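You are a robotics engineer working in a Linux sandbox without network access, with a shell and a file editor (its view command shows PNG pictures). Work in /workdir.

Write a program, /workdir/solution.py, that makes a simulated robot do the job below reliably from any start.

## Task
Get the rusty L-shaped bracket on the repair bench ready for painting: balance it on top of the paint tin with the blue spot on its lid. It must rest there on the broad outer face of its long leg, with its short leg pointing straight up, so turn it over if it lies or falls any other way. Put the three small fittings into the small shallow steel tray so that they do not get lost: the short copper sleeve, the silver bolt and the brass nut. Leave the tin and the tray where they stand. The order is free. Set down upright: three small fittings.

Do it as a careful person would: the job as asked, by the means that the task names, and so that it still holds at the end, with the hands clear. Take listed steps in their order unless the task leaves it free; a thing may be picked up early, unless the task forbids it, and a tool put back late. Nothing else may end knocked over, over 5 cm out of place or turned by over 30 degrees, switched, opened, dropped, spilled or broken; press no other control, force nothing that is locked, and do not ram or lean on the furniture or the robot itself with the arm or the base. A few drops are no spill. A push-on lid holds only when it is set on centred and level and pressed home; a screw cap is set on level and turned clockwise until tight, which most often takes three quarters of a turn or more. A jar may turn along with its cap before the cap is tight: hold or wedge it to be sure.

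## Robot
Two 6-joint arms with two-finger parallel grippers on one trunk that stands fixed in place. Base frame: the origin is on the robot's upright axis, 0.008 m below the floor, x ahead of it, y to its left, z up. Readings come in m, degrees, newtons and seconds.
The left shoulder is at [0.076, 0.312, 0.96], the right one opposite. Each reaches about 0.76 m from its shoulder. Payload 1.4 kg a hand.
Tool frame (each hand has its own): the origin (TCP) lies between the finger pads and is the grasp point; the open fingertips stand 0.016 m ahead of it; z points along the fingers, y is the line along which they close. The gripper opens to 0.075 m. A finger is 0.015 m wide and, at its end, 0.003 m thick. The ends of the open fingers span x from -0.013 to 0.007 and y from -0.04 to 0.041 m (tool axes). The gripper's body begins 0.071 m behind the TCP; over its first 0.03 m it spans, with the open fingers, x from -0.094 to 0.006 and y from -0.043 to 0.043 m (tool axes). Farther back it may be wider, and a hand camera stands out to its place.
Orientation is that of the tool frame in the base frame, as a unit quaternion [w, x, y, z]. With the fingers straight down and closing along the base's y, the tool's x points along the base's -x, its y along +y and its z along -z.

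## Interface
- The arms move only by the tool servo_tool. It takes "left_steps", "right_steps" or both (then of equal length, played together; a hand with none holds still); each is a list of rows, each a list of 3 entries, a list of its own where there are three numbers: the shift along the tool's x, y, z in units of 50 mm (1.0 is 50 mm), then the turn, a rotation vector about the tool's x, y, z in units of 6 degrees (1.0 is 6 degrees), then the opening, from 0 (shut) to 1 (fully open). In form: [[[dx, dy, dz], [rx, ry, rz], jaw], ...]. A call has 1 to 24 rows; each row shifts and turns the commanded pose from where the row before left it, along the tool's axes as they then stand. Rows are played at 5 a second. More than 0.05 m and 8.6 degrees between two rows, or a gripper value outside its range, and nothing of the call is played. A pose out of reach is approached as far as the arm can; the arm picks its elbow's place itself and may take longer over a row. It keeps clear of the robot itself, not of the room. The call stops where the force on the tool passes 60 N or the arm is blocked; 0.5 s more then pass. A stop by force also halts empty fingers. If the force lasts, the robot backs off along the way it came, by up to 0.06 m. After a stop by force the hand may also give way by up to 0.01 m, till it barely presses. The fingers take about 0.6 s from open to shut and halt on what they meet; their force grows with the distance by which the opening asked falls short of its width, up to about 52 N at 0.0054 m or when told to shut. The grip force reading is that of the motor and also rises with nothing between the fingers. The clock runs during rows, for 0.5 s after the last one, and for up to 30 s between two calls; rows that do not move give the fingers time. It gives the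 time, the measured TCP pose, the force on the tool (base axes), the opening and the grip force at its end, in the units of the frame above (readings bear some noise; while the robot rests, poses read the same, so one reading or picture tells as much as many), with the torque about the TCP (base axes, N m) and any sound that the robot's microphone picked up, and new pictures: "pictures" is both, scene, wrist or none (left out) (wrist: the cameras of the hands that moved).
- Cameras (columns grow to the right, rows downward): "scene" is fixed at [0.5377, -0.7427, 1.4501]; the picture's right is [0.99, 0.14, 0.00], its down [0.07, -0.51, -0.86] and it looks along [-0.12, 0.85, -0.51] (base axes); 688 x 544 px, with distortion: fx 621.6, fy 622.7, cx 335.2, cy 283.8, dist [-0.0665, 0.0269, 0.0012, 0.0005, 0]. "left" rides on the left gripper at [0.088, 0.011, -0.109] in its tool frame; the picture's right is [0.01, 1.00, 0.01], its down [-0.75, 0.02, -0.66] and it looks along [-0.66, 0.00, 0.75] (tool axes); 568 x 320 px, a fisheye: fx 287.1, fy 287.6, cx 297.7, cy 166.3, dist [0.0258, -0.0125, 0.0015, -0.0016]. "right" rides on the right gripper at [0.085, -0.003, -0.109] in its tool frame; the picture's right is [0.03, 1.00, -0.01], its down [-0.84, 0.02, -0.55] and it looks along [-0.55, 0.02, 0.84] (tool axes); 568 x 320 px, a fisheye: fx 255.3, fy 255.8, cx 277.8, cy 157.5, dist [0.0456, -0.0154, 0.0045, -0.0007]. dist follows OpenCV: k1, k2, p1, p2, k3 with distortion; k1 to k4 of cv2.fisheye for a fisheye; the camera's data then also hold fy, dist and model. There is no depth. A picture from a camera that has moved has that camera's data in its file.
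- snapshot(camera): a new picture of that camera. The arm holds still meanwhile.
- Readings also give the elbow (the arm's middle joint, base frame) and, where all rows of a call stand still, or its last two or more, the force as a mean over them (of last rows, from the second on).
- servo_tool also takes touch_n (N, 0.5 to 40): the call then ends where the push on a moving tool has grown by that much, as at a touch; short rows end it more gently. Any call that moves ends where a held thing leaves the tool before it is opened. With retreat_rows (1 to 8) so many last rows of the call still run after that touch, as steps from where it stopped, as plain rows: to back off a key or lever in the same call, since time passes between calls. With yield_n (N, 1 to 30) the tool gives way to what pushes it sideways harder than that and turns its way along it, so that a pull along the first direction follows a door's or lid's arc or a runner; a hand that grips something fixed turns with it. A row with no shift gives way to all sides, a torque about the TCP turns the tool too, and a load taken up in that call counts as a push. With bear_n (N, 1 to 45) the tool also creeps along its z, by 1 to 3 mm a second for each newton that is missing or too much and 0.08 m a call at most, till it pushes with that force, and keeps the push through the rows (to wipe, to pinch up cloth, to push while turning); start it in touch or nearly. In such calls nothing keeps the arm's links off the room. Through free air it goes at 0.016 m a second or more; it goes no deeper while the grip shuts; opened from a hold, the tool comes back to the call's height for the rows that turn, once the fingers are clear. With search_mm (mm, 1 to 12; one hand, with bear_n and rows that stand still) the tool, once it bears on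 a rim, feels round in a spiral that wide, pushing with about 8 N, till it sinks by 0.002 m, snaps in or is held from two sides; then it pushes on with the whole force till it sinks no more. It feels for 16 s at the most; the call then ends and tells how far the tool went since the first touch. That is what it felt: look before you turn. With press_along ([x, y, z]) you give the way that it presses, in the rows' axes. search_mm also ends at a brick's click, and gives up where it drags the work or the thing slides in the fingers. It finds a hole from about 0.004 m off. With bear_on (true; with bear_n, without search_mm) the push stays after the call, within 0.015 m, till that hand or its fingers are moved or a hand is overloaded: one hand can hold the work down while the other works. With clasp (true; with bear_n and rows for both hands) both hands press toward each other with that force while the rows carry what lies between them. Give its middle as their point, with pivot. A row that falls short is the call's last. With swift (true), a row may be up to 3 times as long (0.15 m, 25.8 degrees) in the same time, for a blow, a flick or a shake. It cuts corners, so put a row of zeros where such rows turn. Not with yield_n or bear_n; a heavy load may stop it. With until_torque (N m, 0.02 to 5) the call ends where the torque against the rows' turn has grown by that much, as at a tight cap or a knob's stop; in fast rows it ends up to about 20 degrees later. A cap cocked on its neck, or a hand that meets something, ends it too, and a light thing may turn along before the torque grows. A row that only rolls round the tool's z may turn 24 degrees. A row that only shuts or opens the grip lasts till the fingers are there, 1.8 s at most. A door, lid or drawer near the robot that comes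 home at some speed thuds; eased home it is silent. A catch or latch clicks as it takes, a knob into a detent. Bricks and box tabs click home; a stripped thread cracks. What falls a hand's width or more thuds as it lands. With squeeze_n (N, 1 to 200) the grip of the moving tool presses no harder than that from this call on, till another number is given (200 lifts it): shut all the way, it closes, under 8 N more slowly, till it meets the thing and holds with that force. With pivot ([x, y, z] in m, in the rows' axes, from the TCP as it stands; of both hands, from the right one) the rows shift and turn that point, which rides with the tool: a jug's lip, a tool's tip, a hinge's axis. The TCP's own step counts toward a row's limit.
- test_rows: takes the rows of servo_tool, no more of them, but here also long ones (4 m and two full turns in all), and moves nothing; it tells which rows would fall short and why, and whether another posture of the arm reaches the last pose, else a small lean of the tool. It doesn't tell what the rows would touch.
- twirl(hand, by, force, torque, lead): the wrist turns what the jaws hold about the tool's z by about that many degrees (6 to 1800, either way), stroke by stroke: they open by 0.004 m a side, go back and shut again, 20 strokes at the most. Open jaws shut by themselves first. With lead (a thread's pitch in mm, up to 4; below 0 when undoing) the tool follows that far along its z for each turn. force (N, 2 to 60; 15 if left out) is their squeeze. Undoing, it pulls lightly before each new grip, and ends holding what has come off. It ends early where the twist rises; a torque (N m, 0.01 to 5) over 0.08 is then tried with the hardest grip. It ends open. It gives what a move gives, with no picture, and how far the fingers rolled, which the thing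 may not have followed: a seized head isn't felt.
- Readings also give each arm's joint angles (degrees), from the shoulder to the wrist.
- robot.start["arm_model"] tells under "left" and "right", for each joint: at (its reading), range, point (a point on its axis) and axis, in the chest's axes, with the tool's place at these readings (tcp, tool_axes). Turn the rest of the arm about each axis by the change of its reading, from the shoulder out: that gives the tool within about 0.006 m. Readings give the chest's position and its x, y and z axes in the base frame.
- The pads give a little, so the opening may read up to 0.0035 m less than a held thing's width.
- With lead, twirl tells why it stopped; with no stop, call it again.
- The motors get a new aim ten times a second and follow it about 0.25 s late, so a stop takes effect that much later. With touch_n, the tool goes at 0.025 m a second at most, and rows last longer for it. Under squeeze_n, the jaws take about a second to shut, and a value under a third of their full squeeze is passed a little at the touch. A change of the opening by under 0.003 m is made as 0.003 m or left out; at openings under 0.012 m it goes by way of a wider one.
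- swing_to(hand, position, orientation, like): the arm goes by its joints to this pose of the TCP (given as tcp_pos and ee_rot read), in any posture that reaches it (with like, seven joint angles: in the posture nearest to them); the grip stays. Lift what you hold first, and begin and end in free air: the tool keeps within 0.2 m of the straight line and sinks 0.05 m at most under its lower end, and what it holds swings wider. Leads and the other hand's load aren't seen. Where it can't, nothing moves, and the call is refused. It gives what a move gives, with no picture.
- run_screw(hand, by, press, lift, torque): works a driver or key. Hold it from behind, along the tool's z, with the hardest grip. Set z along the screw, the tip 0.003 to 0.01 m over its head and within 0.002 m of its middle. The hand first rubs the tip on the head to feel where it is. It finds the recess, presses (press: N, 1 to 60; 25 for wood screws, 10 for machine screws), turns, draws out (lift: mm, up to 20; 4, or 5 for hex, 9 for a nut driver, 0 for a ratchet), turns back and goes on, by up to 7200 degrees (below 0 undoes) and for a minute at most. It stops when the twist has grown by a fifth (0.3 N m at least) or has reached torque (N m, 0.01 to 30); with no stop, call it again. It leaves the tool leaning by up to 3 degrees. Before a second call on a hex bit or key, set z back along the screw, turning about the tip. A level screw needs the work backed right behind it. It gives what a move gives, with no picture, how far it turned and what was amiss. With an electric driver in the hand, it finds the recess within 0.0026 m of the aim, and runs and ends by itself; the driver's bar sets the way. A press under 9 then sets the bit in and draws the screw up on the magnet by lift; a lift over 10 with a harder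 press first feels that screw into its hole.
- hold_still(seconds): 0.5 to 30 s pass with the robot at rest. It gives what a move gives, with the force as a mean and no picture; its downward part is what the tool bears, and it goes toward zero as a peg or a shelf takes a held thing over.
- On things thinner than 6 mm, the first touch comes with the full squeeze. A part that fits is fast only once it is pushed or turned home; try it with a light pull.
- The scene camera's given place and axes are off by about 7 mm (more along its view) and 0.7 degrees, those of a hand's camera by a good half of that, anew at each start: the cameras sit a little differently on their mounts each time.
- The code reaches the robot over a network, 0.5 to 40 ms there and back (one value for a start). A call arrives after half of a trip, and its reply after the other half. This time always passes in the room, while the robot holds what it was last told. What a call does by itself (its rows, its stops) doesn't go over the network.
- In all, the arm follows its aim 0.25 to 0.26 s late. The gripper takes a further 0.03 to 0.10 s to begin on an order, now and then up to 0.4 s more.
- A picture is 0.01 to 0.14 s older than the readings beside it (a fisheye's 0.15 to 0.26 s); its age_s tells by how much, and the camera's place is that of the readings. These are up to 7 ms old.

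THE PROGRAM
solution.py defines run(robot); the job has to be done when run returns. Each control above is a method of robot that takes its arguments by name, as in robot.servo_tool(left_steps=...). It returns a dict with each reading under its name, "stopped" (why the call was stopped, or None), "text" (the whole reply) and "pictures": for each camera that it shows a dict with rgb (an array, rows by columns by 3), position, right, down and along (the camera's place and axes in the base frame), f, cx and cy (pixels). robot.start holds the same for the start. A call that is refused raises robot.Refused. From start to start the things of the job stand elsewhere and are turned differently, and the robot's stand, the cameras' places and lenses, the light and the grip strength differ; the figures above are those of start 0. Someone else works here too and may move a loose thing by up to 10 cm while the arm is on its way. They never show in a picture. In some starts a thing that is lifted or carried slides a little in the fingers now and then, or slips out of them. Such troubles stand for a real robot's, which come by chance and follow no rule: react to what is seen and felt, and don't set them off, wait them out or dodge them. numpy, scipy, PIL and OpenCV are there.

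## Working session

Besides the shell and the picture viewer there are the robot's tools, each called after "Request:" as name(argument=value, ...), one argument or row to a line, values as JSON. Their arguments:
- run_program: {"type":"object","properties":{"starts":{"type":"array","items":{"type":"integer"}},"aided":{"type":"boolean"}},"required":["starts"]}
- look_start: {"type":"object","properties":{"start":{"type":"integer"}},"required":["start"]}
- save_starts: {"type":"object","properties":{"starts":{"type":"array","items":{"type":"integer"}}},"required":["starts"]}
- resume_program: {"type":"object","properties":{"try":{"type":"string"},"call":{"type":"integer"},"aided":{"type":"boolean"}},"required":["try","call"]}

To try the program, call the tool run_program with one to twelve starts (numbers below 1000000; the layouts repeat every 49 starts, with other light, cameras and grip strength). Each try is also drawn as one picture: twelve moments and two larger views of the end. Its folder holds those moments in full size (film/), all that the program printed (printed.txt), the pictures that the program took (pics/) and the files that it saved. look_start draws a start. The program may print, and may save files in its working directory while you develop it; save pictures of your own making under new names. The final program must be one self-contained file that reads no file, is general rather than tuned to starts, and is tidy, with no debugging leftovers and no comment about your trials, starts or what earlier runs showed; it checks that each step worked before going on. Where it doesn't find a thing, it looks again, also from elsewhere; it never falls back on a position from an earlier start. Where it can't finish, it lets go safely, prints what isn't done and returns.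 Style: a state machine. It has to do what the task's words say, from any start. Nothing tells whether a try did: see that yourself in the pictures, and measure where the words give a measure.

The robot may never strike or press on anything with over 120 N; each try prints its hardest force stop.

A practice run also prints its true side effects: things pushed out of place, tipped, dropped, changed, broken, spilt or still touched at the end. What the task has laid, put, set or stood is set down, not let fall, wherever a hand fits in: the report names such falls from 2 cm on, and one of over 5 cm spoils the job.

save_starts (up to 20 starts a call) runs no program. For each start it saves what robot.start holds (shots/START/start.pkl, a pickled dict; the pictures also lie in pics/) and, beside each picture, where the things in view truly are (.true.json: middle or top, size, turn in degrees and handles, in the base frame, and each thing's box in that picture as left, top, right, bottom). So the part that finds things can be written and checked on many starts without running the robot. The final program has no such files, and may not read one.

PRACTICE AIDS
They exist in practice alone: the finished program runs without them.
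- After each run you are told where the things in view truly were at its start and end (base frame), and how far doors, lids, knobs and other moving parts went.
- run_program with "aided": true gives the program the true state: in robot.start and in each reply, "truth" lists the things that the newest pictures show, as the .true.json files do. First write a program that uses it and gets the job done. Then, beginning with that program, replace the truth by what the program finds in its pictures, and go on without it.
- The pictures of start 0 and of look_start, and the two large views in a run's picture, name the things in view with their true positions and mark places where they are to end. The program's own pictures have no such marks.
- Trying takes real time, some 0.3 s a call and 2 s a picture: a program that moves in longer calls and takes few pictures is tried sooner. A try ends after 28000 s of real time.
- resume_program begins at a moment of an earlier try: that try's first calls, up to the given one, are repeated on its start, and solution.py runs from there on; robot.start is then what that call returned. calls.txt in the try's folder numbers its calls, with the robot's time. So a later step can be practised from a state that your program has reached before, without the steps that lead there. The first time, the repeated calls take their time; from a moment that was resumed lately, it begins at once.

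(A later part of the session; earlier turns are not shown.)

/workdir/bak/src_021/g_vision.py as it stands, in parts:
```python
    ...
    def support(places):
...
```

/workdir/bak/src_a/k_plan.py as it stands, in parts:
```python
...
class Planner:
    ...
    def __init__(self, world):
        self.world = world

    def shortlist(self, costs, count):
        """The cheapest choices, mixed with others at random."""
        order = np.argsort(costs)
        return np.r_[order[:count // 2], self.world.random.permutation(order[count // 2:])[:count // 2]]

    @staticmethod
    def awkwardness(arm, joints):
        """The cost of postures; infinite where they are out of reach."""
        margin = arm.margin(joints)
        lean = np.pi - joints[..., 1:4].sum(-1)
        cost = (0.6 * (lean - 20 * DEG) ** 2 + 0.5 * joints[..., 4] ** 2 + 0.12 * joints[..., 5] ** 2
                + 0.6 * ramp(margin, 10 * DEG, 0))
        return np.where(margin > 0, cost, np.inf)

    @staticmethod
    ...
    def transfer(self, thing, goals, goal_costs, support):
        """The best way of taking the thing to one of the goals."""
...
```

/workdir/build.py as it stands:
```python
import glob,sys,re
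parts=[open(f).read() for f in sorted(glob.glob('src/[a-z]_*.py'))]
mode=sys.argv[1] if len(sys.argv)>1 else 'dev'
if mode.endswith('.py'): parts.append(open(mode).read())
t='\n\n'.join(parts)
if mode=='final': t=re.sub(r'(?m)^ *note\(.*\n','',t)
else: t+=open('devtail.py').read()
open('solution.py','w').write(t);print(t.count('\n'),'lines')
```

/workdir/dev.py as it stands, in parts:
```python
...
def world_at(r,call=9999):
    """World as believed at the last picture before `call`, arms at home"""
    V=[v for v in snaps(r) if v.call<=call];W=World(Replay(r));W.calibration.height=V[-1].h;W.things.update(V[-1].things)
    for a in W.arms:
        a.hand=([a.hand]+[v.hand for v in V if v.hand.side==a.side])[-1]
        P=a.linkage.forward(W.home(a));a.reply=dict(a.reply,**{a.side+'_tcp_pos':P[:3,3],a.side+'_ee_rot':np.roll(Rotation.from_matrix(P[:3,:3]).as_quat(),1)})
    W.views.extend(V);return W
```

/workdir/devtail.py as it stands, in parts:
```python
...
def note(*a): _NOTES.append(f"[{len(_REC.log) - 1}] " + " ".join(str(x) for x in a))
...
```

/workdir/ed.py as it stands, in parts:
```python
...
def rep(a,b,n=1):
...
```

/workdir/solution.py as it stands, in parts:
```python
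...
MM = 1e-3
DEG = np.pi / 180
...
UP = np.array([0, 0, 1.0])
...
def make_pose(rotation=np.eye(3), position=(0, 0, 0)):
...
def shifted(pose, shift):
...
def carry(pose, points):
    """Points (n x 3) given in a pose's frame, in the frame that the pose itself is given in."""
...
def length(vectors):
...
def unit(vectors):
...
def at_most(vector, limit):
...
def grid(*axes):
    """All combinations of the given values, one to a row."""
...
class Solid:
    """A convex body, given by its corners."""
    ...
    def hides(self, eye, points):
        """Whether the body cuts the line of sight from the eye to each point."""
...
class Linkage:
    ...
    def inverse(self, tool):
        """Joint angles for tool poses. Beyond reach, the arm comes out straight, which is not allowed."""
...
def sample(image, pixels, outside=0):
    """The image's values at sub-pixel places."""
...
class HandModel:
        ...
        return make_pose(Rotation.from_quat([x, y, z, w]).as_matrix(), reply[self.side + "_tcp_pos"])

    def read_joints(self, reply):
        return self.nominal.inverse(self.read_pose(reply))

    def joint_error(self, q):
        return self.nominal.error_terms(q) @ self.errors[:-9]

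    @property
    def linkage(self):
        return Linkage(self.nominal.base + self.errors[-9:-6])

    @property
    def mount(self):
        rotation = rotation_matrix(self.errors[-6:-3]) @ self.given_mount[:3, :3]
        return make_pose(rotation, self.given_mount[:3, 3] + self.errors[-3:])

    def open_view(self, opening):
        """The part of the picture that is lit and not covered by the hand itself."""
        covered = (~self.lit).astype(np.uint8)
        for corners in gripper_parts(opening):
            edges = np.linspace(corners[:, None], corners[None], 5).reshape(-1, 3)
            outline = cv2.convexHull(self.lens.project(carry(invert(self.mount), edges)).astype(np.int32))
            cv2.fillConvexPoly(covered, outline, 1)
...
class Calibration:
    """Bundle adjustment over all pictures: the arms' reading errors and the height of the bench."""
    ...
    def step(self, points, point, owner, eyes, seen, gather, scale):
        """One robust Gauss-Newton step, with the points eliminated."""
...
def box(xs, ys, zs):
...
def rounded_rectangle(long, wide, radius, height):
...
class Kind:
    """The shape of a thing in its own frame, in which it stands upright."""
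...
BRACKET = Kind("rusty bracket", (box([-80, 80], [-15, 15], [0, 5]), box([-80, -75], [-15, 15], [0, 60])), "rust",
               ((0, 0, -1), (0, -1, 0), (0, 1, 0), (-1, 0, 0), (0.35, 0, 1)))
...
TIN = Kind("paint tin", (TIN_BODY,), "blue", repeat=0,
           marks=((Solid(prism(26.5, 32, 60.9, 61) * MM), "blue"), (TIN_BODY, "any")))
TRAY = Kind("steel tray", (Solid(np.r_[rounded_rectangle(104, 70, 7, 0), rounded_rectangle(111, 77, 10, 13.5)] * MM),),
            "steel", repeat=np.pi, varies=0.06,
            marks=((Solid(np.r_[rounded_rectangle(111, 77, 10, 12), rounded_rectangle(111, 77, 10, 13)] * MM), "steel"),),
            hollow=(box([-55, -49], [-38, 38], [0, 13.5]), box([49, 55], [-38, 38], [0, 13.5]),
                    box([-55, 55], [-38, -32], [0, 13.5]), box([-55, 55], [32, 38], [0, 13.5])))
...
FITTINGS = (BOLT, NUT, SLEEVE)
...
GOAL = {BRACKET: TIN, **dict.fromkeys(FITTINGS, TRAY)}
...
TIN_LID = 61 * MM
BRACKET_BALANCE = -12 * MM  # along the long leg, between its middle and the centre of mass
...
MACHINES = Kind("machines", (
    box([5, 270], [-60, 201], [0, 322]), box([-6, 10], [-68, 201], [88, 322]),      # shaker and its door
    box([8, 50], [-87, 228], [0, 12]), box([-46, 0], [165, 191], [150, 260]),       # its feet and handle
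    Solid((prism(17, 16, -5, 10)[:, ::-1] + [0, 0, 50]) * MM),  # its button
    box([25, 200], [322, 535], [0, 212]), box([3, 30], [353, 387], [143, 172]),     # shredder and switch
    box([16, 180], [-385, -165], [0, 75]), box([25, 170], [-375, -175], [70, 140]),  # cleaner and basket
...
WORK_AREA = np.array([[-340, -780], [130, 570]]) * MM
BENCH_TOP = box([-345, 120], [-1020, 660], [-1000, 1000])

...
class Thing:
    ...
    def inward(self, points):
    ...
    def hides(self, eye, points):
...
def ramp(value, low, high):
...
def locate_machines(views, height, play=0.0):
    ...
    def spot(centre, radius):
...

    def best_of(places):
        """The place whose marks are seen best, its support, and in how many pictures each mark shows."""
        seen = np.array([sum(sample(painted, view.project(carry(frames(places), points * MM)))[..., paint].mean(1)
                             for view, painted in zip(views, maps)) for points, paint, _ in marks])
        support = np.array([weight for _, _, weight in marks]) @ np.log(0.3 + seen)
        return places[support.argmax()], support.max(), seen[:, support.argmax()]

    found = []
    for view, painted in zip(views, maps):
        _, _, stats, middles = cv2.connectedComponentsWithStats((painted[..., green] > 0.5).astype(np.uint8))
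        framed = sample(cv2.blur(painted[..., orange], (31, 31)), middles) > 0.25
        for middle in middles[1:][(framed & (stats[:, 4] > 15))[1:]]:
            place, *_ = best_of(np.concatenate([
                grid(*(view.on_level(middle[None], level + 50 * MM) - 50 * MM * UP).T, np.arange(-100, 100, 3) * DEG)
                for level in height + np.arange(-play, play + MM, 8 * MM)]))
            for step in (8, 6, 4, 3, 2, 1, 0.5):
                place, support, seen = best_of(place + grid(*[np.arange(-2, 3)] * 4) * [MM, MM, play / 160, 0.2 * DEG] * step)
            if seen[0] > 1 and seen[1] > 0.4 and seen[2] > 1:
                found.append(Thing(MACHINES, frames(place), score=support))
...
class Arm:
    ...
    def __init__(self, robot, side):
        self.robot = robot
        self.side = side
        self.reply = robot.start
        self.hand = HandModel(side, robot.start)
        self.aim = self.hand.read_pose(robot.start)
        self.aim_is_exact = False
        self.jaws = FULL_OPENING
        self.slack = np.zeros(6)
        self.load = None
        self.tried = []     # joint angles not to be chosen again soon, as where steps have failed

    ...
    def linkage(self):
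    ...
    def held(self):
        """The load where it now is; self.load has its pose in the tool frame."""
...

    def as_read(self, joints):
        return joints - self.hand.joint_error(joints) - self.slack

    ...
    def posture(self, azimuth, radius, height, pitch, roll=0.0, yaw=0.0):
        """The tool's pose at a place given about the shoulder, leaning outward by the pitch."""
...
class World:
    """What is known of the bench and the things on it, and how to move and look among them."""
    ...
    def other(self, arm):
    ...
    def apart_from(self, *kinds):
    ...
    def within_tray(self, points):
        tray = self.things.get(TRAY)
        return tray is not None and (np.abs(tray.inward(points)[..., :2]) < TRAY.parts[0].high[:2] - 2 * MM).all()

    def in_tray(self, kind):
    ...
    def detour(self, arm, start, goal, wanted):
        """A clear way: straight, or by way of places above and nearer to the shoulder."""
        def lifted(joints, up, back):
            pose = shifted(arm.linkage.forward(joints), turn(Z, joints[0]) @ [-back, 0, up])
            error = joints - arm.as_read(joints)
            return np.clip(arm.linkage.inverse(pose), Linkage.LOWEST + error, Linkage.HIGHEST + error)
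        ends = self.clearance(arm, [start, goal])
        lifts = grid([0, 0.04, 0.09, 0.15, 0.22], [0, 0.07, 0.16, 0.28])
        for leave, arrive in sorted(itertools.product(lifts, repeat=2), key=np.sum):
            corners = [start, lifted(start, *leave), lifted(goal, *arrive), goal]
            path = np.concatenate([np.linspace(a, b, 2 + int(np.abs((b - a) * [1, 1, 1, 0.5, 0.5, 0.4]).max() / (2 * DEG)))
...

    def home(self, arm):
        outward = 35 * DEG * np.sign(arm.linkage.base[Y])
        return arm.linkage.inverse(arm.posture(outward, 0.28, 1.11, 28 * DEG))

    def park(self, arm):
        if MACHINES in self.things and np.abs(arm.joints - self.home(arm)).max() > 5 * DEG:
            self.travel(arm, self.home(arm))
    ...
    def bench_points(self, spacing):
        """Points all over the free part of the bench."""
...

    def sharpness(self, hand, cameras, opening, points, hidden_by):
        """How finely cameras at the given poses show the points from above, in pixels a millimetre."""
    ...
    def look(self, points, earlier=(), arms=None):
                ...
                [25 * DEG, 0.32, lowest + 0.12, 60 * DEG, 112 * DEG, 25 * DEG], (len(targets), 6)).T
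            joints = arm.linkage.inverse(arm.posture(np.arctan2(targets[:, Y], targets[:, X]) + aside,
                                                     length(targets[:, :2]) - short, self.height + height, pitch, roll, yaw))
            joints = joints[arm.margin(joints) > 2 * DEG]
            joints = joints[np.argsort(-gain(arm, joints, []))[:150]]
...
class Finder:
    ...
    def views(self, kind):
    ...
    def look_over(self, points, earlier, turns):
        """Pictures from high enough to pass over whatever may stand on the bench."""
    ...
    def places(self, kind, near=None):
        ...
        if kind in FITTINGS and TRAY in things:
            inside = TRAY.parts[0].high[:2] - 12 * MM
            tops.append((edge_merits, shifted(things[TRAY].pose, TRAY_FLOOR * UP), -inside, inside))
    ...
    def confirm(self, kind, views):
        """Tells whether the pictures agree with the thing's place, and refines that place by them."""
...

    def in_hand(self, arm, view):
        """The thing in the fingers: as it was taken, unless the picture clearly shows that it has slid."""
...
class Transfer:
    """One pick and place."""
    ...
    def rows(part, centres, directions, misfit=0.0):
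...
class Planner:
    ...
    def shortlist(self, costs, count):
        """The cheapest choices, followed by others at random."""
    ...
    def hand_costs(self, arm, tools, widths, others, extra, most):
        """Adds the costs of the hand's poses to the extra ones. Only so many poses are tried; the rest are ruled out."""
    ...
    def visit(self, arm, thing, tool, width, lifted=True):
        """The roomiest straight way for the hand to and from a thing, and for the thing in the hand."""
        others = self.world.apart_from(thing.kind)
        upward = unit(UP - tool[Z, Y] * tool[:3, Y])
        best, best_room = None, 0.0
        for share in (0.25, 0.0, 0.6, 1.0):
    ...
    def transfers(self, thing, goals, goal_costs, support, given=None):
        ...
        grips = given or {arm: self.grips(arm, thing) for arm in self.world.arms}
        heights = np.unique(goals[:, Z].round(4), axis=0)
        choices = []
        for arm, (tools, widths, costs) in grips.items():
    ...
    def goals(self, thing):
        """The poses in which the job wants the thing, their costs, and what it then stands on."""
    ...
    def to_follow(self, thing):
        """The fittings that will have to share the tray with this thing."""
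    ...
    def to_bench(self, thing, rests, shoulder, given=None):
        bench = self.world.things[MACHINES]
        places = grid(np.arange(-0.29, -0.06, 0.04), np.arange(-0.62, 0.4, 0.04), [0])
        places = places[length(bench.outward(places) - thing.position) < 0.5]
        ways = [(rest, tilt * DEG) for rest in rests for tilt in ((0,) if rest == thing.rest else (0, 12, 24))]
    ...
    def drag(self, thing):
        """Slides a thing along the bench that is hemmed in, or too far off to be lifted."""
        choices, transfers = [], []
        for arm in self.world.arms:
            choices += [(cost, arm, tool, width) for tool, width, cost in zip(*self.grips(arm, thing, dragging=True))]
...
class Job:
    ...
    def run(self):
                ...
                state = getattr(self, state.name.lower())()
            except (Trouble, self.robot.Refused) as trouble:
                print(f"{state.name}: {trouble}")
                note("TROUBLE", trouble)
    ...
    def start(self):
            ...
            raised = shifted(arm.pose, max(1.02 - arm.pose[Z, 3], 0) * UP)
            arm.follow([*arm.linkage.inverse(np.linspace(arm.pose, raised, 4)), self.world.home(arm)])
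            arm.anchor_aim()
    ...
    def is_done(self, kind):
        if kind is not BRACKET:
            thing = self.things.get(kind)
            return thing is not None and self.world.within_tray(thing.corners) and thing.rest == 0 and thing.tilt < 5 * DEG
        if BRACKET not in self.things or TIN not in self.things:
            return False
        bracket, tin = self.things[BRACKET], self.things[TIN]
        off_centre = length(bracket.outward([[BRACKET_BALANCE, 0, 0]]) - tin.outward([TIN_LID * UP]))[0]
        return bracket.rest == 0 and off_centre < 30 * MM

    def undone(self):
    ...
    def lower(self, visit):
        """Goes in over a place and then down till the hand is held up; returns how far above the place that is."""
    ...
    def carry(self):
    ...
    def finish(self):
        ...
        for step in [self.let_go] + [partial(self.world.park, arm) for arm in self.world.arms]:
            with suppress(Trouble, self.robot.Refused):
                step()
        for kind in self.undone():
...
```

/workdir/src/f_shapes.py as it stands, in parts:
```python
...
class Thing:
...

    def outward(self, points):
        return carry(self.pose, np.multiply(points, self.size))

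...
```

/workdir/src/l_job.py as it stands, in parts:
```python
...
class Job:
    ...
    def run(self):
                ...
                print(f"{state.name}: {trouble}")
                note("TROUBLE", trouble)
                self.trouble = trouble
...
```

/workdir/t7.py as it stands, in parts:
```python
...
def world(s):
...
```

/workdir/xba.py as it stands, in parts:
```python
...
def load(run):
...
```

View /workdir/v/a.png

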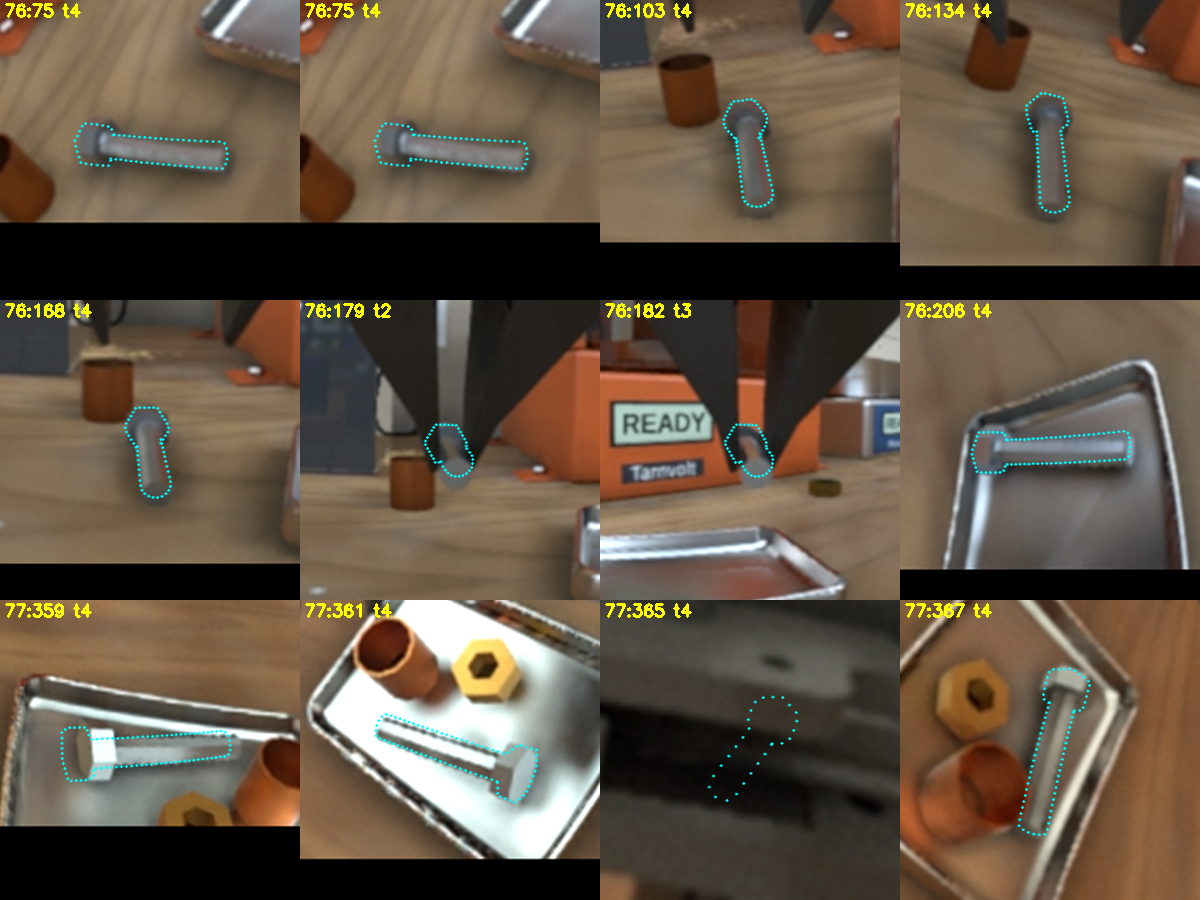

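```bash
cd /workdir && python build.py final && cat > lint.py <<'E'
import ast,re,collections
s=open('solution.py').read();t=ast.parse(s)
words=collections.Counter(re.findall(r'[A-Za-z_]\w*',re.sub(r'(?s)""".*?"""|#[^\n]*','',s)))
for n in ast.walk(t):
    names=[]
    if isinstance(n,(ast.FunctionDef,ast.ClassDef)): names=[n.name]
    if isinstance(n,(ast.Import,ast.ImportFrom)): names=[a.asname or a.name for a in n.names]
    if isinstance(n,ast.Name) and isinstance(n.ctx,ast.Store): names=[n.id]
    if isinstance(n,ast.Attribute) and isinstance(n.ctx,ast.Store): names=[n.attr]
    for x in names:
        if words[x]<2 and x.upper() not in words: print('unused',x,n.lineno)
    if isinstance(n,ast.FunctionDef):
        used={m.id for m in ast.walk(n) if isinstance(m,ast.Name) and isinstance(m.ctx,ast.Load)}
        for a in n.args.args:
            if a.arg not in used: print('arg',n.name,a.arg)
        for m in ast.walk(n):
            if isinstance(m,ast.Name) and isinstance(m.ctx,ast.Store) and m.id not in used and m.id!='_': print('local',n.name,m.id)
for i,l in enumerate(s.split('\n'),1):
    if len(l)>120: print(i,len(l),l)
E
python lint.py; cat ed.py
```

```text
2268 lines
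arg home self
arg sharpness self
arg in_hand self
422 121         pairs = self.pairs[(np.abs((parallax * across).sum(1)) < tolerance) & ((parallax * between).sum(1) > -tolerance)]
461 121         flat = ((np.abs(above) < 3 * MM * scale) & (vagueness < 8 * MM * scale)) / ((1.2 * MM * scale) ** 2 + above ** 2)
487 125             rows[:, first:first + size] = np.c_[joints @ view.terms, np.eye(6)[:, 3:], np.kron(np.eye(2), view.tool[:3, :3])]
587 122             marks=((Solid(np.r_[rounded_rectangle(111, 77, 10, 12), rounded_rectangle(111, 77, 10, 13)] * MM), "steel"),),
663 125         return np.any([part.hides(self.inward(eye), self.inward(points)) for part in self.kind.hollow or self.kind.parts], 0)
698 124     marks = [(shaker, orange, 4), (cleaner, blue, 2), (spot([0, 0, 50], 13), green, 2), (spot([9, -330, 40], 13), green, 1),
722 126                 place, support, seen = best_of(place + grid(*[np.arange(-2, 3)] * 4) * [MM, MM, play / 160, 0.2 * DEG] * step)
793 133             probes = np.concatenate([(points + offset)[visible] for offset in (-2.2 * step, -step, step, 2.2 * step, aside, -aside)])
948 124         front, back, thick = (np.interp(z, stations[:, 0, Z], stations[:, k, axis]) for k, axis in ((0, X), (2, X), (1, Y)))
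1037 121         links = [np.linspace(start, end, 6, axis=-2) for start, end in ((elbow, pitch), ((shoulder + elbow) / 2, elbow))]
1206 123             path = np.concatenate([np.linspace(a, b, 2 + int(np.abs((b - a) * [1, 1, 1, 0.5, 0.5, 0.4]).max() / (2 * DEG)))
1257 122         points = machines.outward(grid(*[np.arange(WORK_AREA[0, k], WORK_AREA[1, k], spacing) for k in (X, Y)], [2 * MM]))
1278 124         fine = sample(clear, pixels) * np.sqrt(np.maximum(-unit(sight)[..., Z], 0)) * 0.27 / np.maximum(length(sight), 0.15)
1305 125                                                      length(targets[:, :2]) - short, self.height + height, pitch, roll, yaw))
1391 122         return self.look_over(world.bench_points(0.06), self.views(kind), [[arm] for arm in world.arms for _ in range(4)])
1471 121         """A fitting in the tray may lean on the rim or on another fitting; returns the pose that the pictures favour."""
1506 124         if thing.score < min(thing.seen + 0.1, 0.85) * self.CONVINCING[kind] or length(shift) > 5 * MM + 0.05 * kind.radius:
1517 128         moved = [thing.kind for thing in known if length(thing.position - place) < 0.16 and not self.confirm(thing.kind, views)]
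1537 128         if slid.score > max(steady.score + 0.2, 0.6) and length(slid.corners - expected.corners).max() > 4 * MM + 0.08 * radius:
1588 140         found = (rows(short_leg, [(-77.5, y, z, abs(y) / 10 + abs(z - 36) / 25) for y in (-7, 0, 7) for z in (20, 32, 42, 52)], [(1, 0, 0)])
1605 124         return np.array(rows(kind.parts[0], [(0, 0, 0, 0)], directions, (np.abs(around % (60 * DEG) / DEG - 30) / 14) ** 2))
1639 125     costs = costs[spot.astype(int)] + 8 * ramp(overlap, overlaps[-1], overlaps[0]) ** 3 + 3 * ramp(pitch, 60 * DEG, 30 * DEG)
1688 121         """Adds the costs of the hand's poses to the extra ones. Only so many poses are tried; the rest are ruled out."""
1743 128             grip, goal = grid(from_above[self.shortlist(costs[from_above], 80)], self.shortlist(goal_costs, 1200)).astype(int).T
1745 134             totals = self.hand_costs(arm, puts, widths[grip], self.world.apart_from(thing.kind), costs[grip] + goal_costs[goal], 1500)
1777 124             poses = poses[which.astype(int)] @ make_pose(position=np.outer(BRACKET_BALANCE + drawn_in, [-thing.size, 0, 0]))
1798 128         return [kind for kind in FITTINGS if thing.kind in FITTINGS and kind is not thing.kind and not self.world.in_tray(kind)]
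1819 145         inside = [other for other in self.world.apart_from(thing.kind) if thing.kind in self.to_follow(other) and self.world.in_tray(other.kind)]
1828 122         from_edge = self.world.things[MACHINES].inward(carry(poses, thing.kind.corners))[..., X].min(1) - BENCH_TOP.low[X]
1863 122         """Takes the bracket's short leg or the bolt's shank with the jaws askew, so that it swings round as they shut."""
1872 121             take = transfer and transfer.width < 10 * MM and self.visit(transfer.arm, thing, transfer.take.tool, 20 * MM)
1891 132         clear = np.logical_and.accumulate(clear.reshape(len(directions), -1), 1).ravel() & (length(shifts) > 10 * MM + longest / 10)
1925 133                 transfers.append(Transfer(arm, thing, width, take, put, placed, self.world.things[MACHINES], cost + spot_cost, True))
1933 129         steps = (step(thing) for step in (self.righting, self.make_room, self.relay, self.swivel, self.drag) for thing in things)
2032 123             return thing is not None and self.world.within_tray(thing.corners) and thing.rest == 0 and thing.tilt < 5 * DEG
2168 121         """Finds a new place for the thing as it now lies in the fingers: its goal, else the bench, else where it was."""
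2185 121         if self.lower(self.plan.put) > (15 if arm.load.kind is BRACKET else 7) * MM and self.replans < self.MOST_REPLANS:
2228 132             falling = replace(arm.held, pose=shifted(arm.held.pose, at_most(self.plan.thing.position - arm.held.position, 40 * MM)))
2261 128             print(f"Not done: the {kind.name} does not rest upright {'on' if kind is BRACKET else 'in'} the {GOAL[kind].name}.")
import glob
def rep(a,b,n=1):
    hits=[f for f in glob.glob('/workdir/src/[a-z]_*.py') if a in open(f).read()]
    assert len(hits)==1,(a[:60],hits)
    t=open(hits[0]).read();assert n==0 or t.count(a)==n,(a[:60],t.count(a));open(hits[0],'w').write(t.replace(a,b))
def cut(a,b,new):
    hits=[f for f in glob.glob('/workdir/src/[a-z]_*.py') if a in open(f).read()]
    assert len(hits)==1,(a[:60],hits)
    t=open(hits[0]).read();assert t.count(a)==1,a;i=t.index(a);j=t.index(b,i+1) if b else len(t);open(hits[0],'w').write(t[:i]+new+t[j:])
```

```bash
cd /workdir && cat > te.py <<'E'
from ed import *
rep('''        pairs = self.pairs[(np.abs((parallax * across).sum(1)) < tolerance) & ((parallax * between).sum(1) > -tolerance)]
''','''        sideways, lengthwise = (parallax * across).sum(1), (parallax * between).sum(1)
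        pairs = self.pairs[(np.abs(sideways) < tolerance) & (lengthwise > -tolerance)]
''')
rep('''        flat = ((np.abs(above) < 3 * MM * scale) & (vagueness < 8 * MM * scale)) / ((1.2 * MM * scale) ** 2 + above ** 2)
''','''        on_bench = (np.abs(above) < 3 * MM * scale) & (vagueness < 8 * MM * scale)
        flat = on_bench / ((1.2 * MM * scale) ** 2 + above ** 2)
''')
rep('''            rows[:, first:first + size] = np.c_[joints @ view.terms, np.eye(6)[:, 3:], np.kron(np.eye(2), view.tool[:3, :3])]
''','''            by_base, by_mount = np.eye(6)[:, 3:], np.kron(np.eye(2), view.tool[:3, :3])
            rows[:, first:first + size] = np.c_[joints @ view.terms, by_base, by_mount]
''')
rep('''TRAY = Kind("steel tray", (Solid(np.r_[rounded_rectangle(104, 70, 7, 0), rounded_rectangle(111, 77, 10, 13.5)] * MM),),
            "steel", repeat=np.pi, varies=0.06,
            marks=((Solid(np.r_[rounded_rectangle(111, 77, 10, 12), rounded_rectangle(111, 77, 10, 13)] * MM), "steel"),),
''','''TRAY_BODY = Solid(np.r_[rounded_rectangle(104, 70, 7, 0), rounded_rectangle(111, 77, 10, 13.5)] * MM)
TRAY_RIM = Solid(np.r_[rounded_rectangle(111, 77, 10, 12), rounded_rectangle(111, 77, 10, 13)] * MM)
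TRAY = Kind("steel tray", (TRAY_BODY,), "steel", repeat=np.pi, varies=0.06, marks=((TRAY_RIM, "steel"),),
''')
rep('< TRAY.parts[0].high[:2] - 2 * MM','< TRAY_BODY.high[:2] - 2 * MM')
rep('inside = TRAY.parts[0].high[:2]','inside = TRAY_BODY.high[:2]')
rep('''        return np.any([part.hides(self.inward(eye), self.inward(points)) for part in self.kind.hollow or self.kind.parts], 0)
''','''        eye, points = self.inward(eye), self.inward(points)
        return np.any([part.hides(eye, points) for part in self.kind.hollow or self.kind.parts], 0)
''')
rep('''    marks = [(shaker, orange, 4), (cleaner, blue, 2), (spot([0, 0, 50], 13), green, 2), (spot([9, -330, 40], 13), green, 1),
''','''    marks = [(shaker, orange, 4), (cleaner, blue, 2),
             (spot([0, 0, 50], 13), green, 2), (spot([9, -330, 40], 13), green, 1),
''')
rep('''    found = []
    for view, painted in zip(views, maps):
''','''    found = []
    neighbours = grid(*[np.arange(-2, 3)] * 4) * [MM, MM, play / 160, 0.2 * DEG]
    for view, painted in zip(views, maps):
''')
rep('best_of(place + grid(*[np.arange(-2, 3)] * 4) * [MM, MM, play / 160, 0.2 * DEG] * step)','best_of(place + neighbours * step)')
rep('''            probes = np.concatenate([(points + offset)[visible] for offset in (-2.2 * step, -step, step, 2.2 * step, aside, -aside)])
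''','''            offsets = -2.2 * step, -step, step, 2.2 * step, aside, -aside
            probes = np.concatenate([(points + offset)[visible] for offset in offsets])
''')
rep('''        front, back, thick = (np.interp(z, stations[:, 0, Z], stations[:, k, axis]) for k, axis in ((0, X), (2, X), (1, Y)))
''','''        front, back, thick = (np.interp(z, stations[:, 0, Z], stations[:, corner, axis])
                              for corner, axis in ((0, X), (2, X), (1, Y)))
''')
rep('''        links = [np.linspace(start, end, 6, axis=-2) for start, end in ((elbow, pitch), ((shoulder + elbow) / 2, elbow))]
''','''        links = [np.linspace(*ends, 6, axis=-2) for ends in ((elbow, pitch), ((shoulder + elbow) / 2, elbow))]
''')
rep('''            path = np.concatenate([np.linspace(a, b, 2 + int(np.abs((b - a) * [1, 1, 1, 0.5, 0.5, 0.4]).max() / (2 * DEG)))
''','''            path = np.concatenate([np.linspace(a, b, 2 + int((np.abs(b - a) / spacing).max()))
''')
rep('''        lifts = grid([0, 0.04, 0.09, 0.15, 0.22], [0, 0.07, 0.16, 0.28])
''','''        lifts = grid([0, 0.04, 0.09, 0.15, 0.22], [0, 0.07, 0.16, 0.28])
        spacing = np.array([2, 2, 2, 4, 4, 5]) * DEG
''')
rep('''        points = machines.outward(grid(*[np.arange(WORK_AREA[0, k], WORK_AREA[1, k], spacing) for k in (X, Y)], [2 * MM]))
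''','''        points = machines.outward(grid(*[np.arange(*limits, spacing) for limits in WORK_AREA.T], [2 * MM]))
''')
rep('''        fine = sample(clear, pixels) * np.sqrt(np.maximum(-unit(sight)[..., Z], 0)) * 0.27 / np.maximum(length(sight), 0.15)
''','''        steepness = np.sqrt(np.maximum(-unit(sight)[..., Z], 0))
        fine = sample(clear, pixels) * steepness * MM / (Calibration.PIXEL * np.maximum(length(sight), 0.15))
''')
rep('''            joints = arm.linkage.inverse(arm.posture(np.arctan2(targets[:, Y], targets[:, X]) + aside,
                                                     length(targets[:, :2]) - short, self.height + height, pitch, roll, yaw))
''','''            azimuth, radius = np.arctan2(targets[:, Y], targets[:, X]) + aside, length(targets[:, :2]) - short
            joints = arm.linkage.inverse(arm.posture(azimuth, radius, self.height + height, pitch, roll, yaw))
''')
rep('''        return self.look_over(world.bench_points(0.06), self.views(kind), [[arm] for arm in world.arms for _ in range(4)])
''','''        each_arm = [[arm] for arm in world.arms for _ in range(4)]
        return self.look_over(world.bench_points(0.06), self.views(kind), each_arm)
''')
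rep('''"""A fitting in the tray may lean on the rim or on another fitting; returns the pose that the pictures favour."""''','''"""A fitting in the tray may lean on the rim or on another one; returns the pose that the pictures favour."""''')
rep('''        if thing.score < min(thing.seen + 0.1, 0.85) * self.CONVINCING[kind] or length(shift) > 5 * MM + 0.05 * kind.radius:
''','''        faint = thing.score < min(thing.seen + 0.1, 0.85) * self.CONVINCING[kind]
        if faint or length(shift) > 5 * MM + 0.05 * kind.radius:
''')
rep('''        moved = [thing.kind for thing in known if length(thing.position - place) < 0.16 and not self.confirm(thing.kind, views)]
''','''        near = [thing.kind for thing in known if length(thing.position - place) < 0.16]
        moved = [kind for kind in near if not self.confirm(kind, views)]
''')
rep('''        if slid.score > max(steady.score + 0.2, 0.6) and length(slid.corners - expected.corners).max() > 4 * MM + 0.08 * radius:
''','''        far = length(slid.corners - expected.corners).max() > 4 * MM + 0.08 * radius
        if far and slid.score > max(steady.score + 0.2, 0.6):
''')
rep('''        found = (rows(short_leg, [(-77.5, y, z, abs(y) / 10 + abs(z - 36) / 25) for y in (-7, 0, 7) for z in (20, 32, 42, 52)], [(1, 0, 0)])
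                 + rows(short_leg, [(-74, 0, z, abs(z - 32) / 20) for z in (20, 32, 42, 50)], [(0, 1, 0)], 5.0)
''','''        faces = [(-77.5, y, z, abs(y) / 10 + abs(z - 36) / 25) for y in (-7, 0, 7) for z in (20, 32, 42, 52)]
        edges = [(-74, 0, z, abs(z - 32) / 20) for z in (20, 32, 42, 50)]
        found = (rows(short_leg, faces, [(1, 0, 0)]) + rows(short_leg, edges, [(0, 1, 0)], 5.0)
''')
rep('''        return np.array(rows(kind.parts[0], [(0, 0, 0, 0)], directions, (np.abs(around % (60 * DEG) / DEG - 30) / 14) ** 2))
''','''        off_flats = around % (60 * DEG) / DEG - 30
        return np.array(rows(kind.parts[0], [(0, 0, 0, 0)], directions, (off_flats / 14) ** 2))
''')
rep('''    costs = costs[spot.astype(int)] + 8 * ramp(overlap, overlaps[-1], overlaps[0]) ** 3 + 3 * ramp(pitch, 60 * DEG, 30 * DEG)
    return make_pose(rotation, tips - rotation[..., Z] * 16 * MM), np.zeros(len(tips)), costs
''','''    risks = 8 * ramp(overlap, overlaps[-1], overlaps[0]) ** 3 + 3 * ramp(pitch, 60 * DEG, 30 * DEG)
    return make_pose(rotation, tips - rotation[..., Z] * 16 * MM), np.zeros(len(tips)), costs[spot.astype(int)] + risks
''')
rep('''"""Adds the costs of the hand's poses to the extra ones. Only so many poses are tried; the rest are ruled out."""''','''"""Adds the costs of the hand's poses to the extra ones. Only so many are tried; the rest are ruled out."""''')
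rep('''            grip, goal = grid(from_above[self.shortlist(costs[from_above], 80)], self.shortlist(goal_costs, 1200)).astype(int).T
            puts = goals[goal] @ held[grip]
            totals = self.hand_costs(arm, puts, widths[grip], self.world.apart_from(thing.kind), costs[grip] + goal_costs[goal], 1500)
''','''            likely = from_above[self.shortlist(costs[from_above], 80)]
            grip, goal = grid(likely, self.shortlist(goal_costs, 1200)).astype(int).T
            puts = goals[goal] @ held[grip]
            totals = self.hand_costs(arm, puts, widths[grip], others, costs[grip] + goal_costs[goal], 1500)
''')
rep('''        heights = np.unique(goals[:, Z].round(4), axis=0)
''','''        others = self.world.apart_from(thing.kind)
        heights = np.unique(goals[:, Z].round(4), axis=0)
''')
rep('''            poses = poses[which.astype(int)] @ make_pose(position=np.outer(BRACKET_BALANCE + drawn_in, [-thing.size, 0, 0]))
''','''            balanced = make_pose(position=np.outer(BRACKET_BALANCE + drawn_in, [-thing.size, 0, 0]))
            poses = poses[which.astype(int)] @ balanced
''')
rep('''        return [kind for kind in FITTINGS if thing.kind in FITTINGS and kind is not thing.kind and not self.world.in_tray(kind)]
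''','''        if thing.kind not in FITTINGS:
            return []
        return [kind for kind in FITTINGS if kind is not thing.kind and not self.world.in_tray(kind)]
''')
rep('''        inside = [other for other in self.world.apart_from(thing.kind) if thing.kind in self.to_follow(other) and self.world.in_tray(other.kind)]
''','''        inside = [other for other in self.world.apart_from(thing.kind)
                  if thing.kind in self.to_follow(other) and self.world.in_tray(other.kind)]
''')
rep('''        from_edge = self.world.things[MACHINES].inward(carry(poses, thing.kind.corners))[..., X].min(1) - BENCH_TOP.low[X]
''','''        from_edge = self.world.things[MACHINES].inward(carry(poses, thing.kind.corners))[..., X].min(1) - BENCH_EDGE
''')
rep('''BENCH_TOP = box([-345, 120], [-1020, 660], [-1000, 1000])''','''BENCH_EDGE = -345 * MM''')
rep('''"""Takes the bracket's short leg or the bolt's shank with the jaws askew, so that it swings round as they shut."""''','''"""Takes the bracket's short leg or the bolt's shank askew, so that it swings round as the jaws shut."""''')
rep('''            take = transfer and transfer.width < 10 * MM and self.visit(transfer.arm, thing, transfer.take.tool, 20 * MM)
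''','''            narrow = transfer and transfer.width < 10 * MM
            take = narrow and self.visit(transfer.arm, thing, transfer.take.tool, 20 * MM)
''')
rep('''        clear = np.logical_and.accumulate(clear.reshape(len(directions), -1), 1).ravel() & (length(shifts) > 10 * MM + longest / 10)
''','''        clear = np.logical_and.accumulate(clear.reshape(len(directions), -1), 1).ravel()
        clear &= length(shifts) > 10 * MM + longest / 10
''')
rep('''                transfers.append(Transfer(arm, thing, width, take, put, placed, self.world.things[MACHINES], cost + spot_cost, True))
''','''                transfers.append(Transfer(arm, thing, width, take, put, placed, bench, cost + spot_cost, dragged=True))
''')
rep('''        choices, transfers = [], []
''','''        bench = self.world.things[MACHINES]
        choices, transfers = [], []
''')
rep('''        steps = (step(thing) for step in (self.righting, self.make_room, self.relay, self.swivel, self.drag) for thing in things)
        return next(filter(None, steps), None)
''','''        preparations = self.righting, self.make_room, self.relay, self.swivel, self.drag
        return next(filter(None, (prepare(thing) for prepare in preparations for thing in things)), None)
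''')
rep('''        if kind is not BRACKET:
            thing = self.things.get(kind)
            return thing is not None and self.world.within_tray(thing.corners) and thing.rest == 0 and thing.tilt < 5 * DEG
        if BRACKET not in self.things or TIN not in self.things:
            return False
        bracket, tin = self.things[BRACKET], self.things[TIN]
        off_centre = length(bracket.outward([[BRACKET_BALANCE, 0, 0]]) - tin.outward([TIN_LID * UP]))[0]
        return bracket.rest == 0 and off_centre < 30 * MM
''','''        thing, goal = self.things.get(kind), self.things.get(GOAL[kind])
        if thing is None or goal is None or thing.rest != 0 or thing.tilt > 5 * DEG:
            return False
        if kind is BRACKET:
            return length(thing.outward([[BRACKET_BALANCE, 0, 0]]) - goal.outward([TIN_LID * UP]))[0] < 30 * MM
        return self.world.within_tray(thing.corners)
''')
rep('''"""Finds a new place for the thing as it now lies in the fingers: its goal, else the bench, else where it was."""''','''"""Finds a new place for the thing as it lies in the fingers: its goal, the bench, or else where it was."""''')
rep('''        if self.lower(self.plan.put) > (15 if arm.load.kind is BRACKET else 7) * MM and self.replans < self.MOST_REPLANS:
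''','''        too_high = self.lower(self.plan.put) > (15 if arm.load.kind is BRACKET else 7) * MM
        if too_high and self.replans < self.MOST_REPLANS:
''')
rep('''            falling = replace(arm.held, pose=shifted(arm.held.pose, at_most(self.plan.thing.position - arm.held.position, 40 * MM)))
''','''            back = at_most(self.plan.thing.position - arm.held.position, 40 * MM)
            falling = replace(arm.held, pose=shifted(arm.held.pose, back))
''')
rep('''            print(f"Not done: the {kind.name} does not rest upright {'on' if kind is BRACKET else 'in'} the {GOAL[kind].name}.")
''','''            where = "on" if kind is BRACKET else "in"
            print(f"Not done: the {kind.name} does not rest upright {where} the {GOAL[kind].name}.")
''')
rep('''            except (Trouble, self.robot.Refused) as trouble:
''','''            except self.failures as trouble:
''')
rep('''            with suppress(Trouble, self.robot.Refused):
''','''            with suppress(*self.failures):
''')
rep('''        self.robot = robot
        self.world = World(robot)
''','''        # Besides the robot's moves, the computations on poor pictures may fail.
        self.failures = Trouble, robot.Refused, ArithmeticError, LookupError, ValueError, cv2.error
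        self.world = World(robot)
''')
rep('''    def home(self, arm):
        outward = 35 * DEG * np.sign(arm.linkage.base[Y])
        return arm.linkage.inverse(arm.posture(outward, 0.28, 1.11, 28 * DEG))

''','')
rep('''    def as_read(self, joints):
''','''    @property
    def home(self):
        """The joint angles at which the arm is out of the way."""
        outward = 35 * DEG * np.sign(self.linkage.base[Y])
        return self.linkage.inverse(self.posture(outward, 0.28, 1.11, 28 * DEG))

    def as_read(self, joints):
''')
rep('self.world.home(arm)','arm.home')
rep('self.home(arm)','arm.home',0)
rep('''    def sharpness(self, hand,''','''    @staticmethod
    def sharpness(hand,''')
rep('''    def in_hand(self, arm, view):''','''    @staticmethod
    def in_hand(arm, view):''')
E
python te.py && sed -i 's/W\.home(a)/a.home/g' *.py && grep -n "\.home(" *.py | grep -v solution; grep -n BENCH_TOP src/* *.py | grep -v "^solution\|^te.py"; python build.py final && python lint.py; grep -c "replace(.*pose=shifted(" solution.py;  grep -n "replace(.*pose=shifted(" solution.py
```

```text
te.py:205:rep('self.world.home(arm)','arm.home')
te.py:206:rep('self.home(arm)','arm.home',0)
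x2.py:5:        arm.follow([arm.linkage.inverse(p) for p in np.linspace(arm.pose, up, 4)] + [W.home(arm)])
2299 lines
9
906:    middles = [replace(thing, pose=shifted(thing.pose, shifts.mean(0))) for thing in things]
1490:            thing = replace(thing, pose=shifted(thing.pose, (floor - thing.foot) * UP))
1526:            self.world.things[kind] = replace(expected, pose=shifted(expected.pose, shift * [0.8, 0.8, 0]))
1546:        slid = max((fit(replace(expected, pose=shifted(expected.pose, -share * radius * UP)), [view], [], slide, axes)
1553:            slid = replace(slid, pose=shifted(expected.pose, min(rise, 0) * UP))
1950:            placed = replace(thing, pose=shifted(thing.pose, shift))
2121:        arm.load = replace(plan.thing, pose=shifted(invert(take.tool) @ plan.thing.pose, -miss))
2187:        plan.placed = replace(plan.placed, pose=shifted(plan.placed.pose, support.position - plan.support.position))
2258:            falling = replace(arm.held, pose=shifted(arm.held.pose, back))
```

```bash
cd /workdir && cat > te.py <<'E'
from ed import *
rep('''    def outward(self, points):
''','''    def shifted(self, shift):
        return replace(self, pose=shifted(self.pose, shift))

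    def outward(self, points):
''')
rep('replace(thing, pose=shifted(thing.pose, shifts.mean(0)))','thing.shifted(shifts.mean(0))')
rep('replace(thing, pose=shifted(thing.pose, (floor - thing.foot) * UP))','thing.shifted((floor - thing.foot) * UP)')
rep('replace(expected, pose=shifted(expected.pose, shift * [0.8, 0.8, 0]))','expected.shifted(shift * [0.8, 0.8, 0])')
rep('replace(expected, pose=shifted(expected.pose, -share * radius * UP))','expected.shifted(-share * radius * UP)')
rep('replace(thing, pose=shifted(thing.pose, shift))','thing.shifted(shift)')
rep('replace(plan.placed, pose=shifted(plan.placed.pose, support.position - plan.support.position))','plan.placed.shifted(support.position - plan.support.position)')
rep('''            back = at_most(self.plan.thing.position - arm.held.position, 40 * MM)
            falling = replace(arm.held, pose=shifted(arm.held.pose, back))
''','''            falling = arm.held.shifted(at_most(self.plan.thing.position - arm.held.position, 40 * MM))
''')
rep('note("TROUBLE", trouble)','note("TROUBLE", trouble, "" if isinstance(trouble, Trouble) else _tb.format_exc())')
E
python te.py; cat moved.py; python moved.py 02 2>&1 | cut -c1-160 | head -70; cat t7.py
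```

```text
import pickle,glob,sys,numpy as np
for f in sorted(sum([glob.glob(f'runs/{a}*/log.pkl') for a in sys.argv[1:]],[])):
    L=pickle.load(open(f,'rb'));H={};o=[];near={}
    for i,(n,k,d) in enumerate(L):
        if not isinstance(d,dict): continue
        if d.get('stopped') and 'left the' in d['stopped']: o.append(('slip',i))
        for name,(j,t) in H.items():
            for s in('left','right'):
                if s+'_tcp_pos' in d: near[name]=min(near.get(name,9),np.linalg.norm(np.subtract(d[s+'_tcp_pos'],t['centre'])))
        for t in d.get('truth',[]):
            if 'centre' in t and any(w in t['name'] for w in('bolt','nut','coupling','bracket','tin','tray','stand')):
                if t['name'] in H:
                    j,p=H[t['name']];m=np.linalg.norm(np.subtract(p['centre'],t['centre']))
                    if m>.015 and near[t['name']]>(.1 if 'brack' in t['name'] else .04): o.append((t['name'],j,i,round(m*1e3),t['yaw']-p['yaw'],round(near[t['name']],2)))
                H[t['name']]=(i,t);near[t['name']]=min(np.linalg.norm(np.subtract(d[s+'_tcp_pos'],t['centre'])) for s in('left','right') if s+'_tcp_pos' in d)
    print(f.split('/')[1],o)
020_start14 []
020_start15 []
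020_start19 []
020_start28 [('large coupling', 61, 62, 87, -17.0, np.float64(0.07))]
020_start35 [('slip', 173)]
020_start40 []
021_start11 []
021_start14 [('slip', 269), ('slip', 385)]
021_start15 [('card stand', 39, 40, 22, -13.0, np.float64(0.09))]
021_start17 [('large coupling', 57, 58, 67, -1.0, np.float64(0.07))]
021_start20 []
021_start22 []
021_start27 []
021_start28 [('large coupling', 45, 46, 52, -6.0, np.float64(0.07)), ('slip', 252)]
021_start36 []
021_start45 []
022_start10 []
022_start11 []
022_start12 [('large coupling', 162, 163, 56, -2.0, np.float64(0.06)), ('large coupling', 163, 164, 39, -5.0, np.float64(0.07))]
022_start13 [('large coupling', 157, 158, 73, -13.0, np.float64(0.07))]
022_start14 []
022_start15 [('large brass nut', 153, 154, 30, -1.0, np.float64(0.08))]
022_start18 [('large bolt', 76, 77, 98, -16.0, np.float64(0.06))]
022_start4 []
Traceback (most recent call last):
  File "/workdir/moved.py", line 15, in <module>
    H[t['name']]=(i,t);near[t['name']]=min(np.linalg.norm(np.subtract(d[s+'_tcp_pos'],t['centre'])) for s in('left','right') if s+'_tcp_pos' in d)
                                       ~~~^^^^^^^^^^^^^^^^^^^^^^^^^^^^^^^^^^^^^^^^^^^^^^^^^^^^^^^^^^^^^^^^^^^^^^^^^^^^^^^^^^^^^^^^^^^^^^^^^^^^^^^^
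ValueError: min() iterable argument is empty
from dev import *
import xtruth
class Mock:
    def __init__(s,k): s.start=pickle.load(open(f'shots/{k}/start.pkl','rb'))
def alltruth(s):
    T=truth(s)
    for k in (s+49,):
        if k<60: T={**xtruth.truth(k),**T}
    for f in glob.glob(f'runs/011_start{s}'): T={**truths(loadlog(f[5:])),**T}
    return T
def world(s):
    T=alltruth(s);b=xtruth.benchframe(T)
    if b is None: return None
    W=World(Mock(s));W.calibration.height=b[0][2];W.things[MACHINES]=Thing(MACHINES,make_pose(b[1],b[0]))
    for a in W.arms:
        P=a.linkage.forward(a.home);a.reply=dict(a.reply,**{a.side+'_tcp_pos':P[:3,3],a.side+'_ee_rot':np.roll(Rotation.from_matrix(P[:3,:3]).as_quat(),1)})
    for k,n in NAMES.items():
        if n in T: W.things[k]=Thing(k,make_pose(turn(Z,(T[n]['yaw']+30*(k is NUT))*DEG),T[n]['centre'][:2]+[W.height])@k.rests[0])
    return W
def desc(t):
    f=lambda v:'p%.0f s%.0f o%.0f'%(np.arccos(-v.tool[2,2])/DEG*np.sign(-v.tool[2,0]+1e-9),np.arcsin(v.tool[2,1])/DEG,(v.opening-t.width)*1e3)
    return f'{t.thing.kind.name.split()[1][:3]}{t.thing.rest}{t.arm.side[0].upper()} w{t.width*1e3:.0f} {f(t.take)}/{(t.put.opening-t.width)*1e3:.0f}'
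def solve(W,todo):
    P=Planner(W);o=[]
    for it in range(9):
        if not todo: break
        t=P.next_transfer([W.things[k] for k in todo])
        if t is None: break
        n=2 if t.dragged else int(t.support.kind is MACHINES);k=t.thing.kind;W.things[k]=t.placed;o.append(['','STOP ','DRAG '][n]+desc(t)+' c%.1f'%t.cost)
        if n==0: todo.remove(k)
    return ' | '.join(o)+(' FAIL %s'%[k.name for k in todo] if todo else '')
def one(s):
    W=world(s)
    if W is None or TRAY not in W.things: return f'{s} -'
    t0=time.time();o=solve(W,[k for k in (*FITTINGS,BRACKET) if k in W.things]);return f'{s} %.0fs '%(time.time()-t0)+o
if __name__=='__main__':
    import multiprocessing as mp
    for o in mp.Pool(2).imap(one,list(map(int,sys.argv[1:])) or range(49)): print(o,flush=True)
```

```bash
cd /workdir && timeout 570 python t7.py > v/t7.txt 2>&1; wc -l v/t7.txt; grep -E "FAIL|Error|STOP|DRAG" v/t7.txt | cut -c1-220
```

```text
21 v/t7.txt
4 58s bol0R w9 p40 s0 o26/26 c7.6 | nut0R w22 p44 s0 o26/10 c4.2 | bra0R w5 p44 s0 o26/26 c0.4 | DRAG sle0L w0 p70 s70 o0/0 c6.0 | sle0L w23 p54 s0 o26/16 c3.7
8 53s nut0R w20 p36 s0 o26/26 c3.6 | sle0R w23 p50 s0 o16/16 c4.1 | bra0R w30 p48 s0 o26/26 c5.3 | STOP bol0R w54 p52 s0 o10/21 c5.8 | bol0R w9 p40 s0 o26/16 c4.6
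14 62s nut0L w20 p28 s0 o26/26 c4.2 | bra0R w5 p36 s0 o26/26 c0.5 | bol0L w9 p40 s0 o37/10 c8.6 | DRAG sle0L w0 p70 s70 o0/0 c8.1 | sle0L w23 p56 s0 o26/16 c6.0
19 57s nut0L w20 p48 s0 o26/16 c4.5 | sle0L w23 p58 s0 o26/16 c6.2 | bra0R w5 p66 s0 o26/26 c2.5 | DRAG bol0L w0 p64 s64 o0/0 c2.1 | bol0L w9 p37 s-8 o26/16 c4.9
```

```bash
cd /workdir && pkill -f t7.py; python build.py final && python lint.py; cp -r src bak/src_028; cp solution.py bak/final_028.py; grep -n "note(\|_tb\|open(" solution.py; python -c "import solution"
```

```text
2301 lines
```

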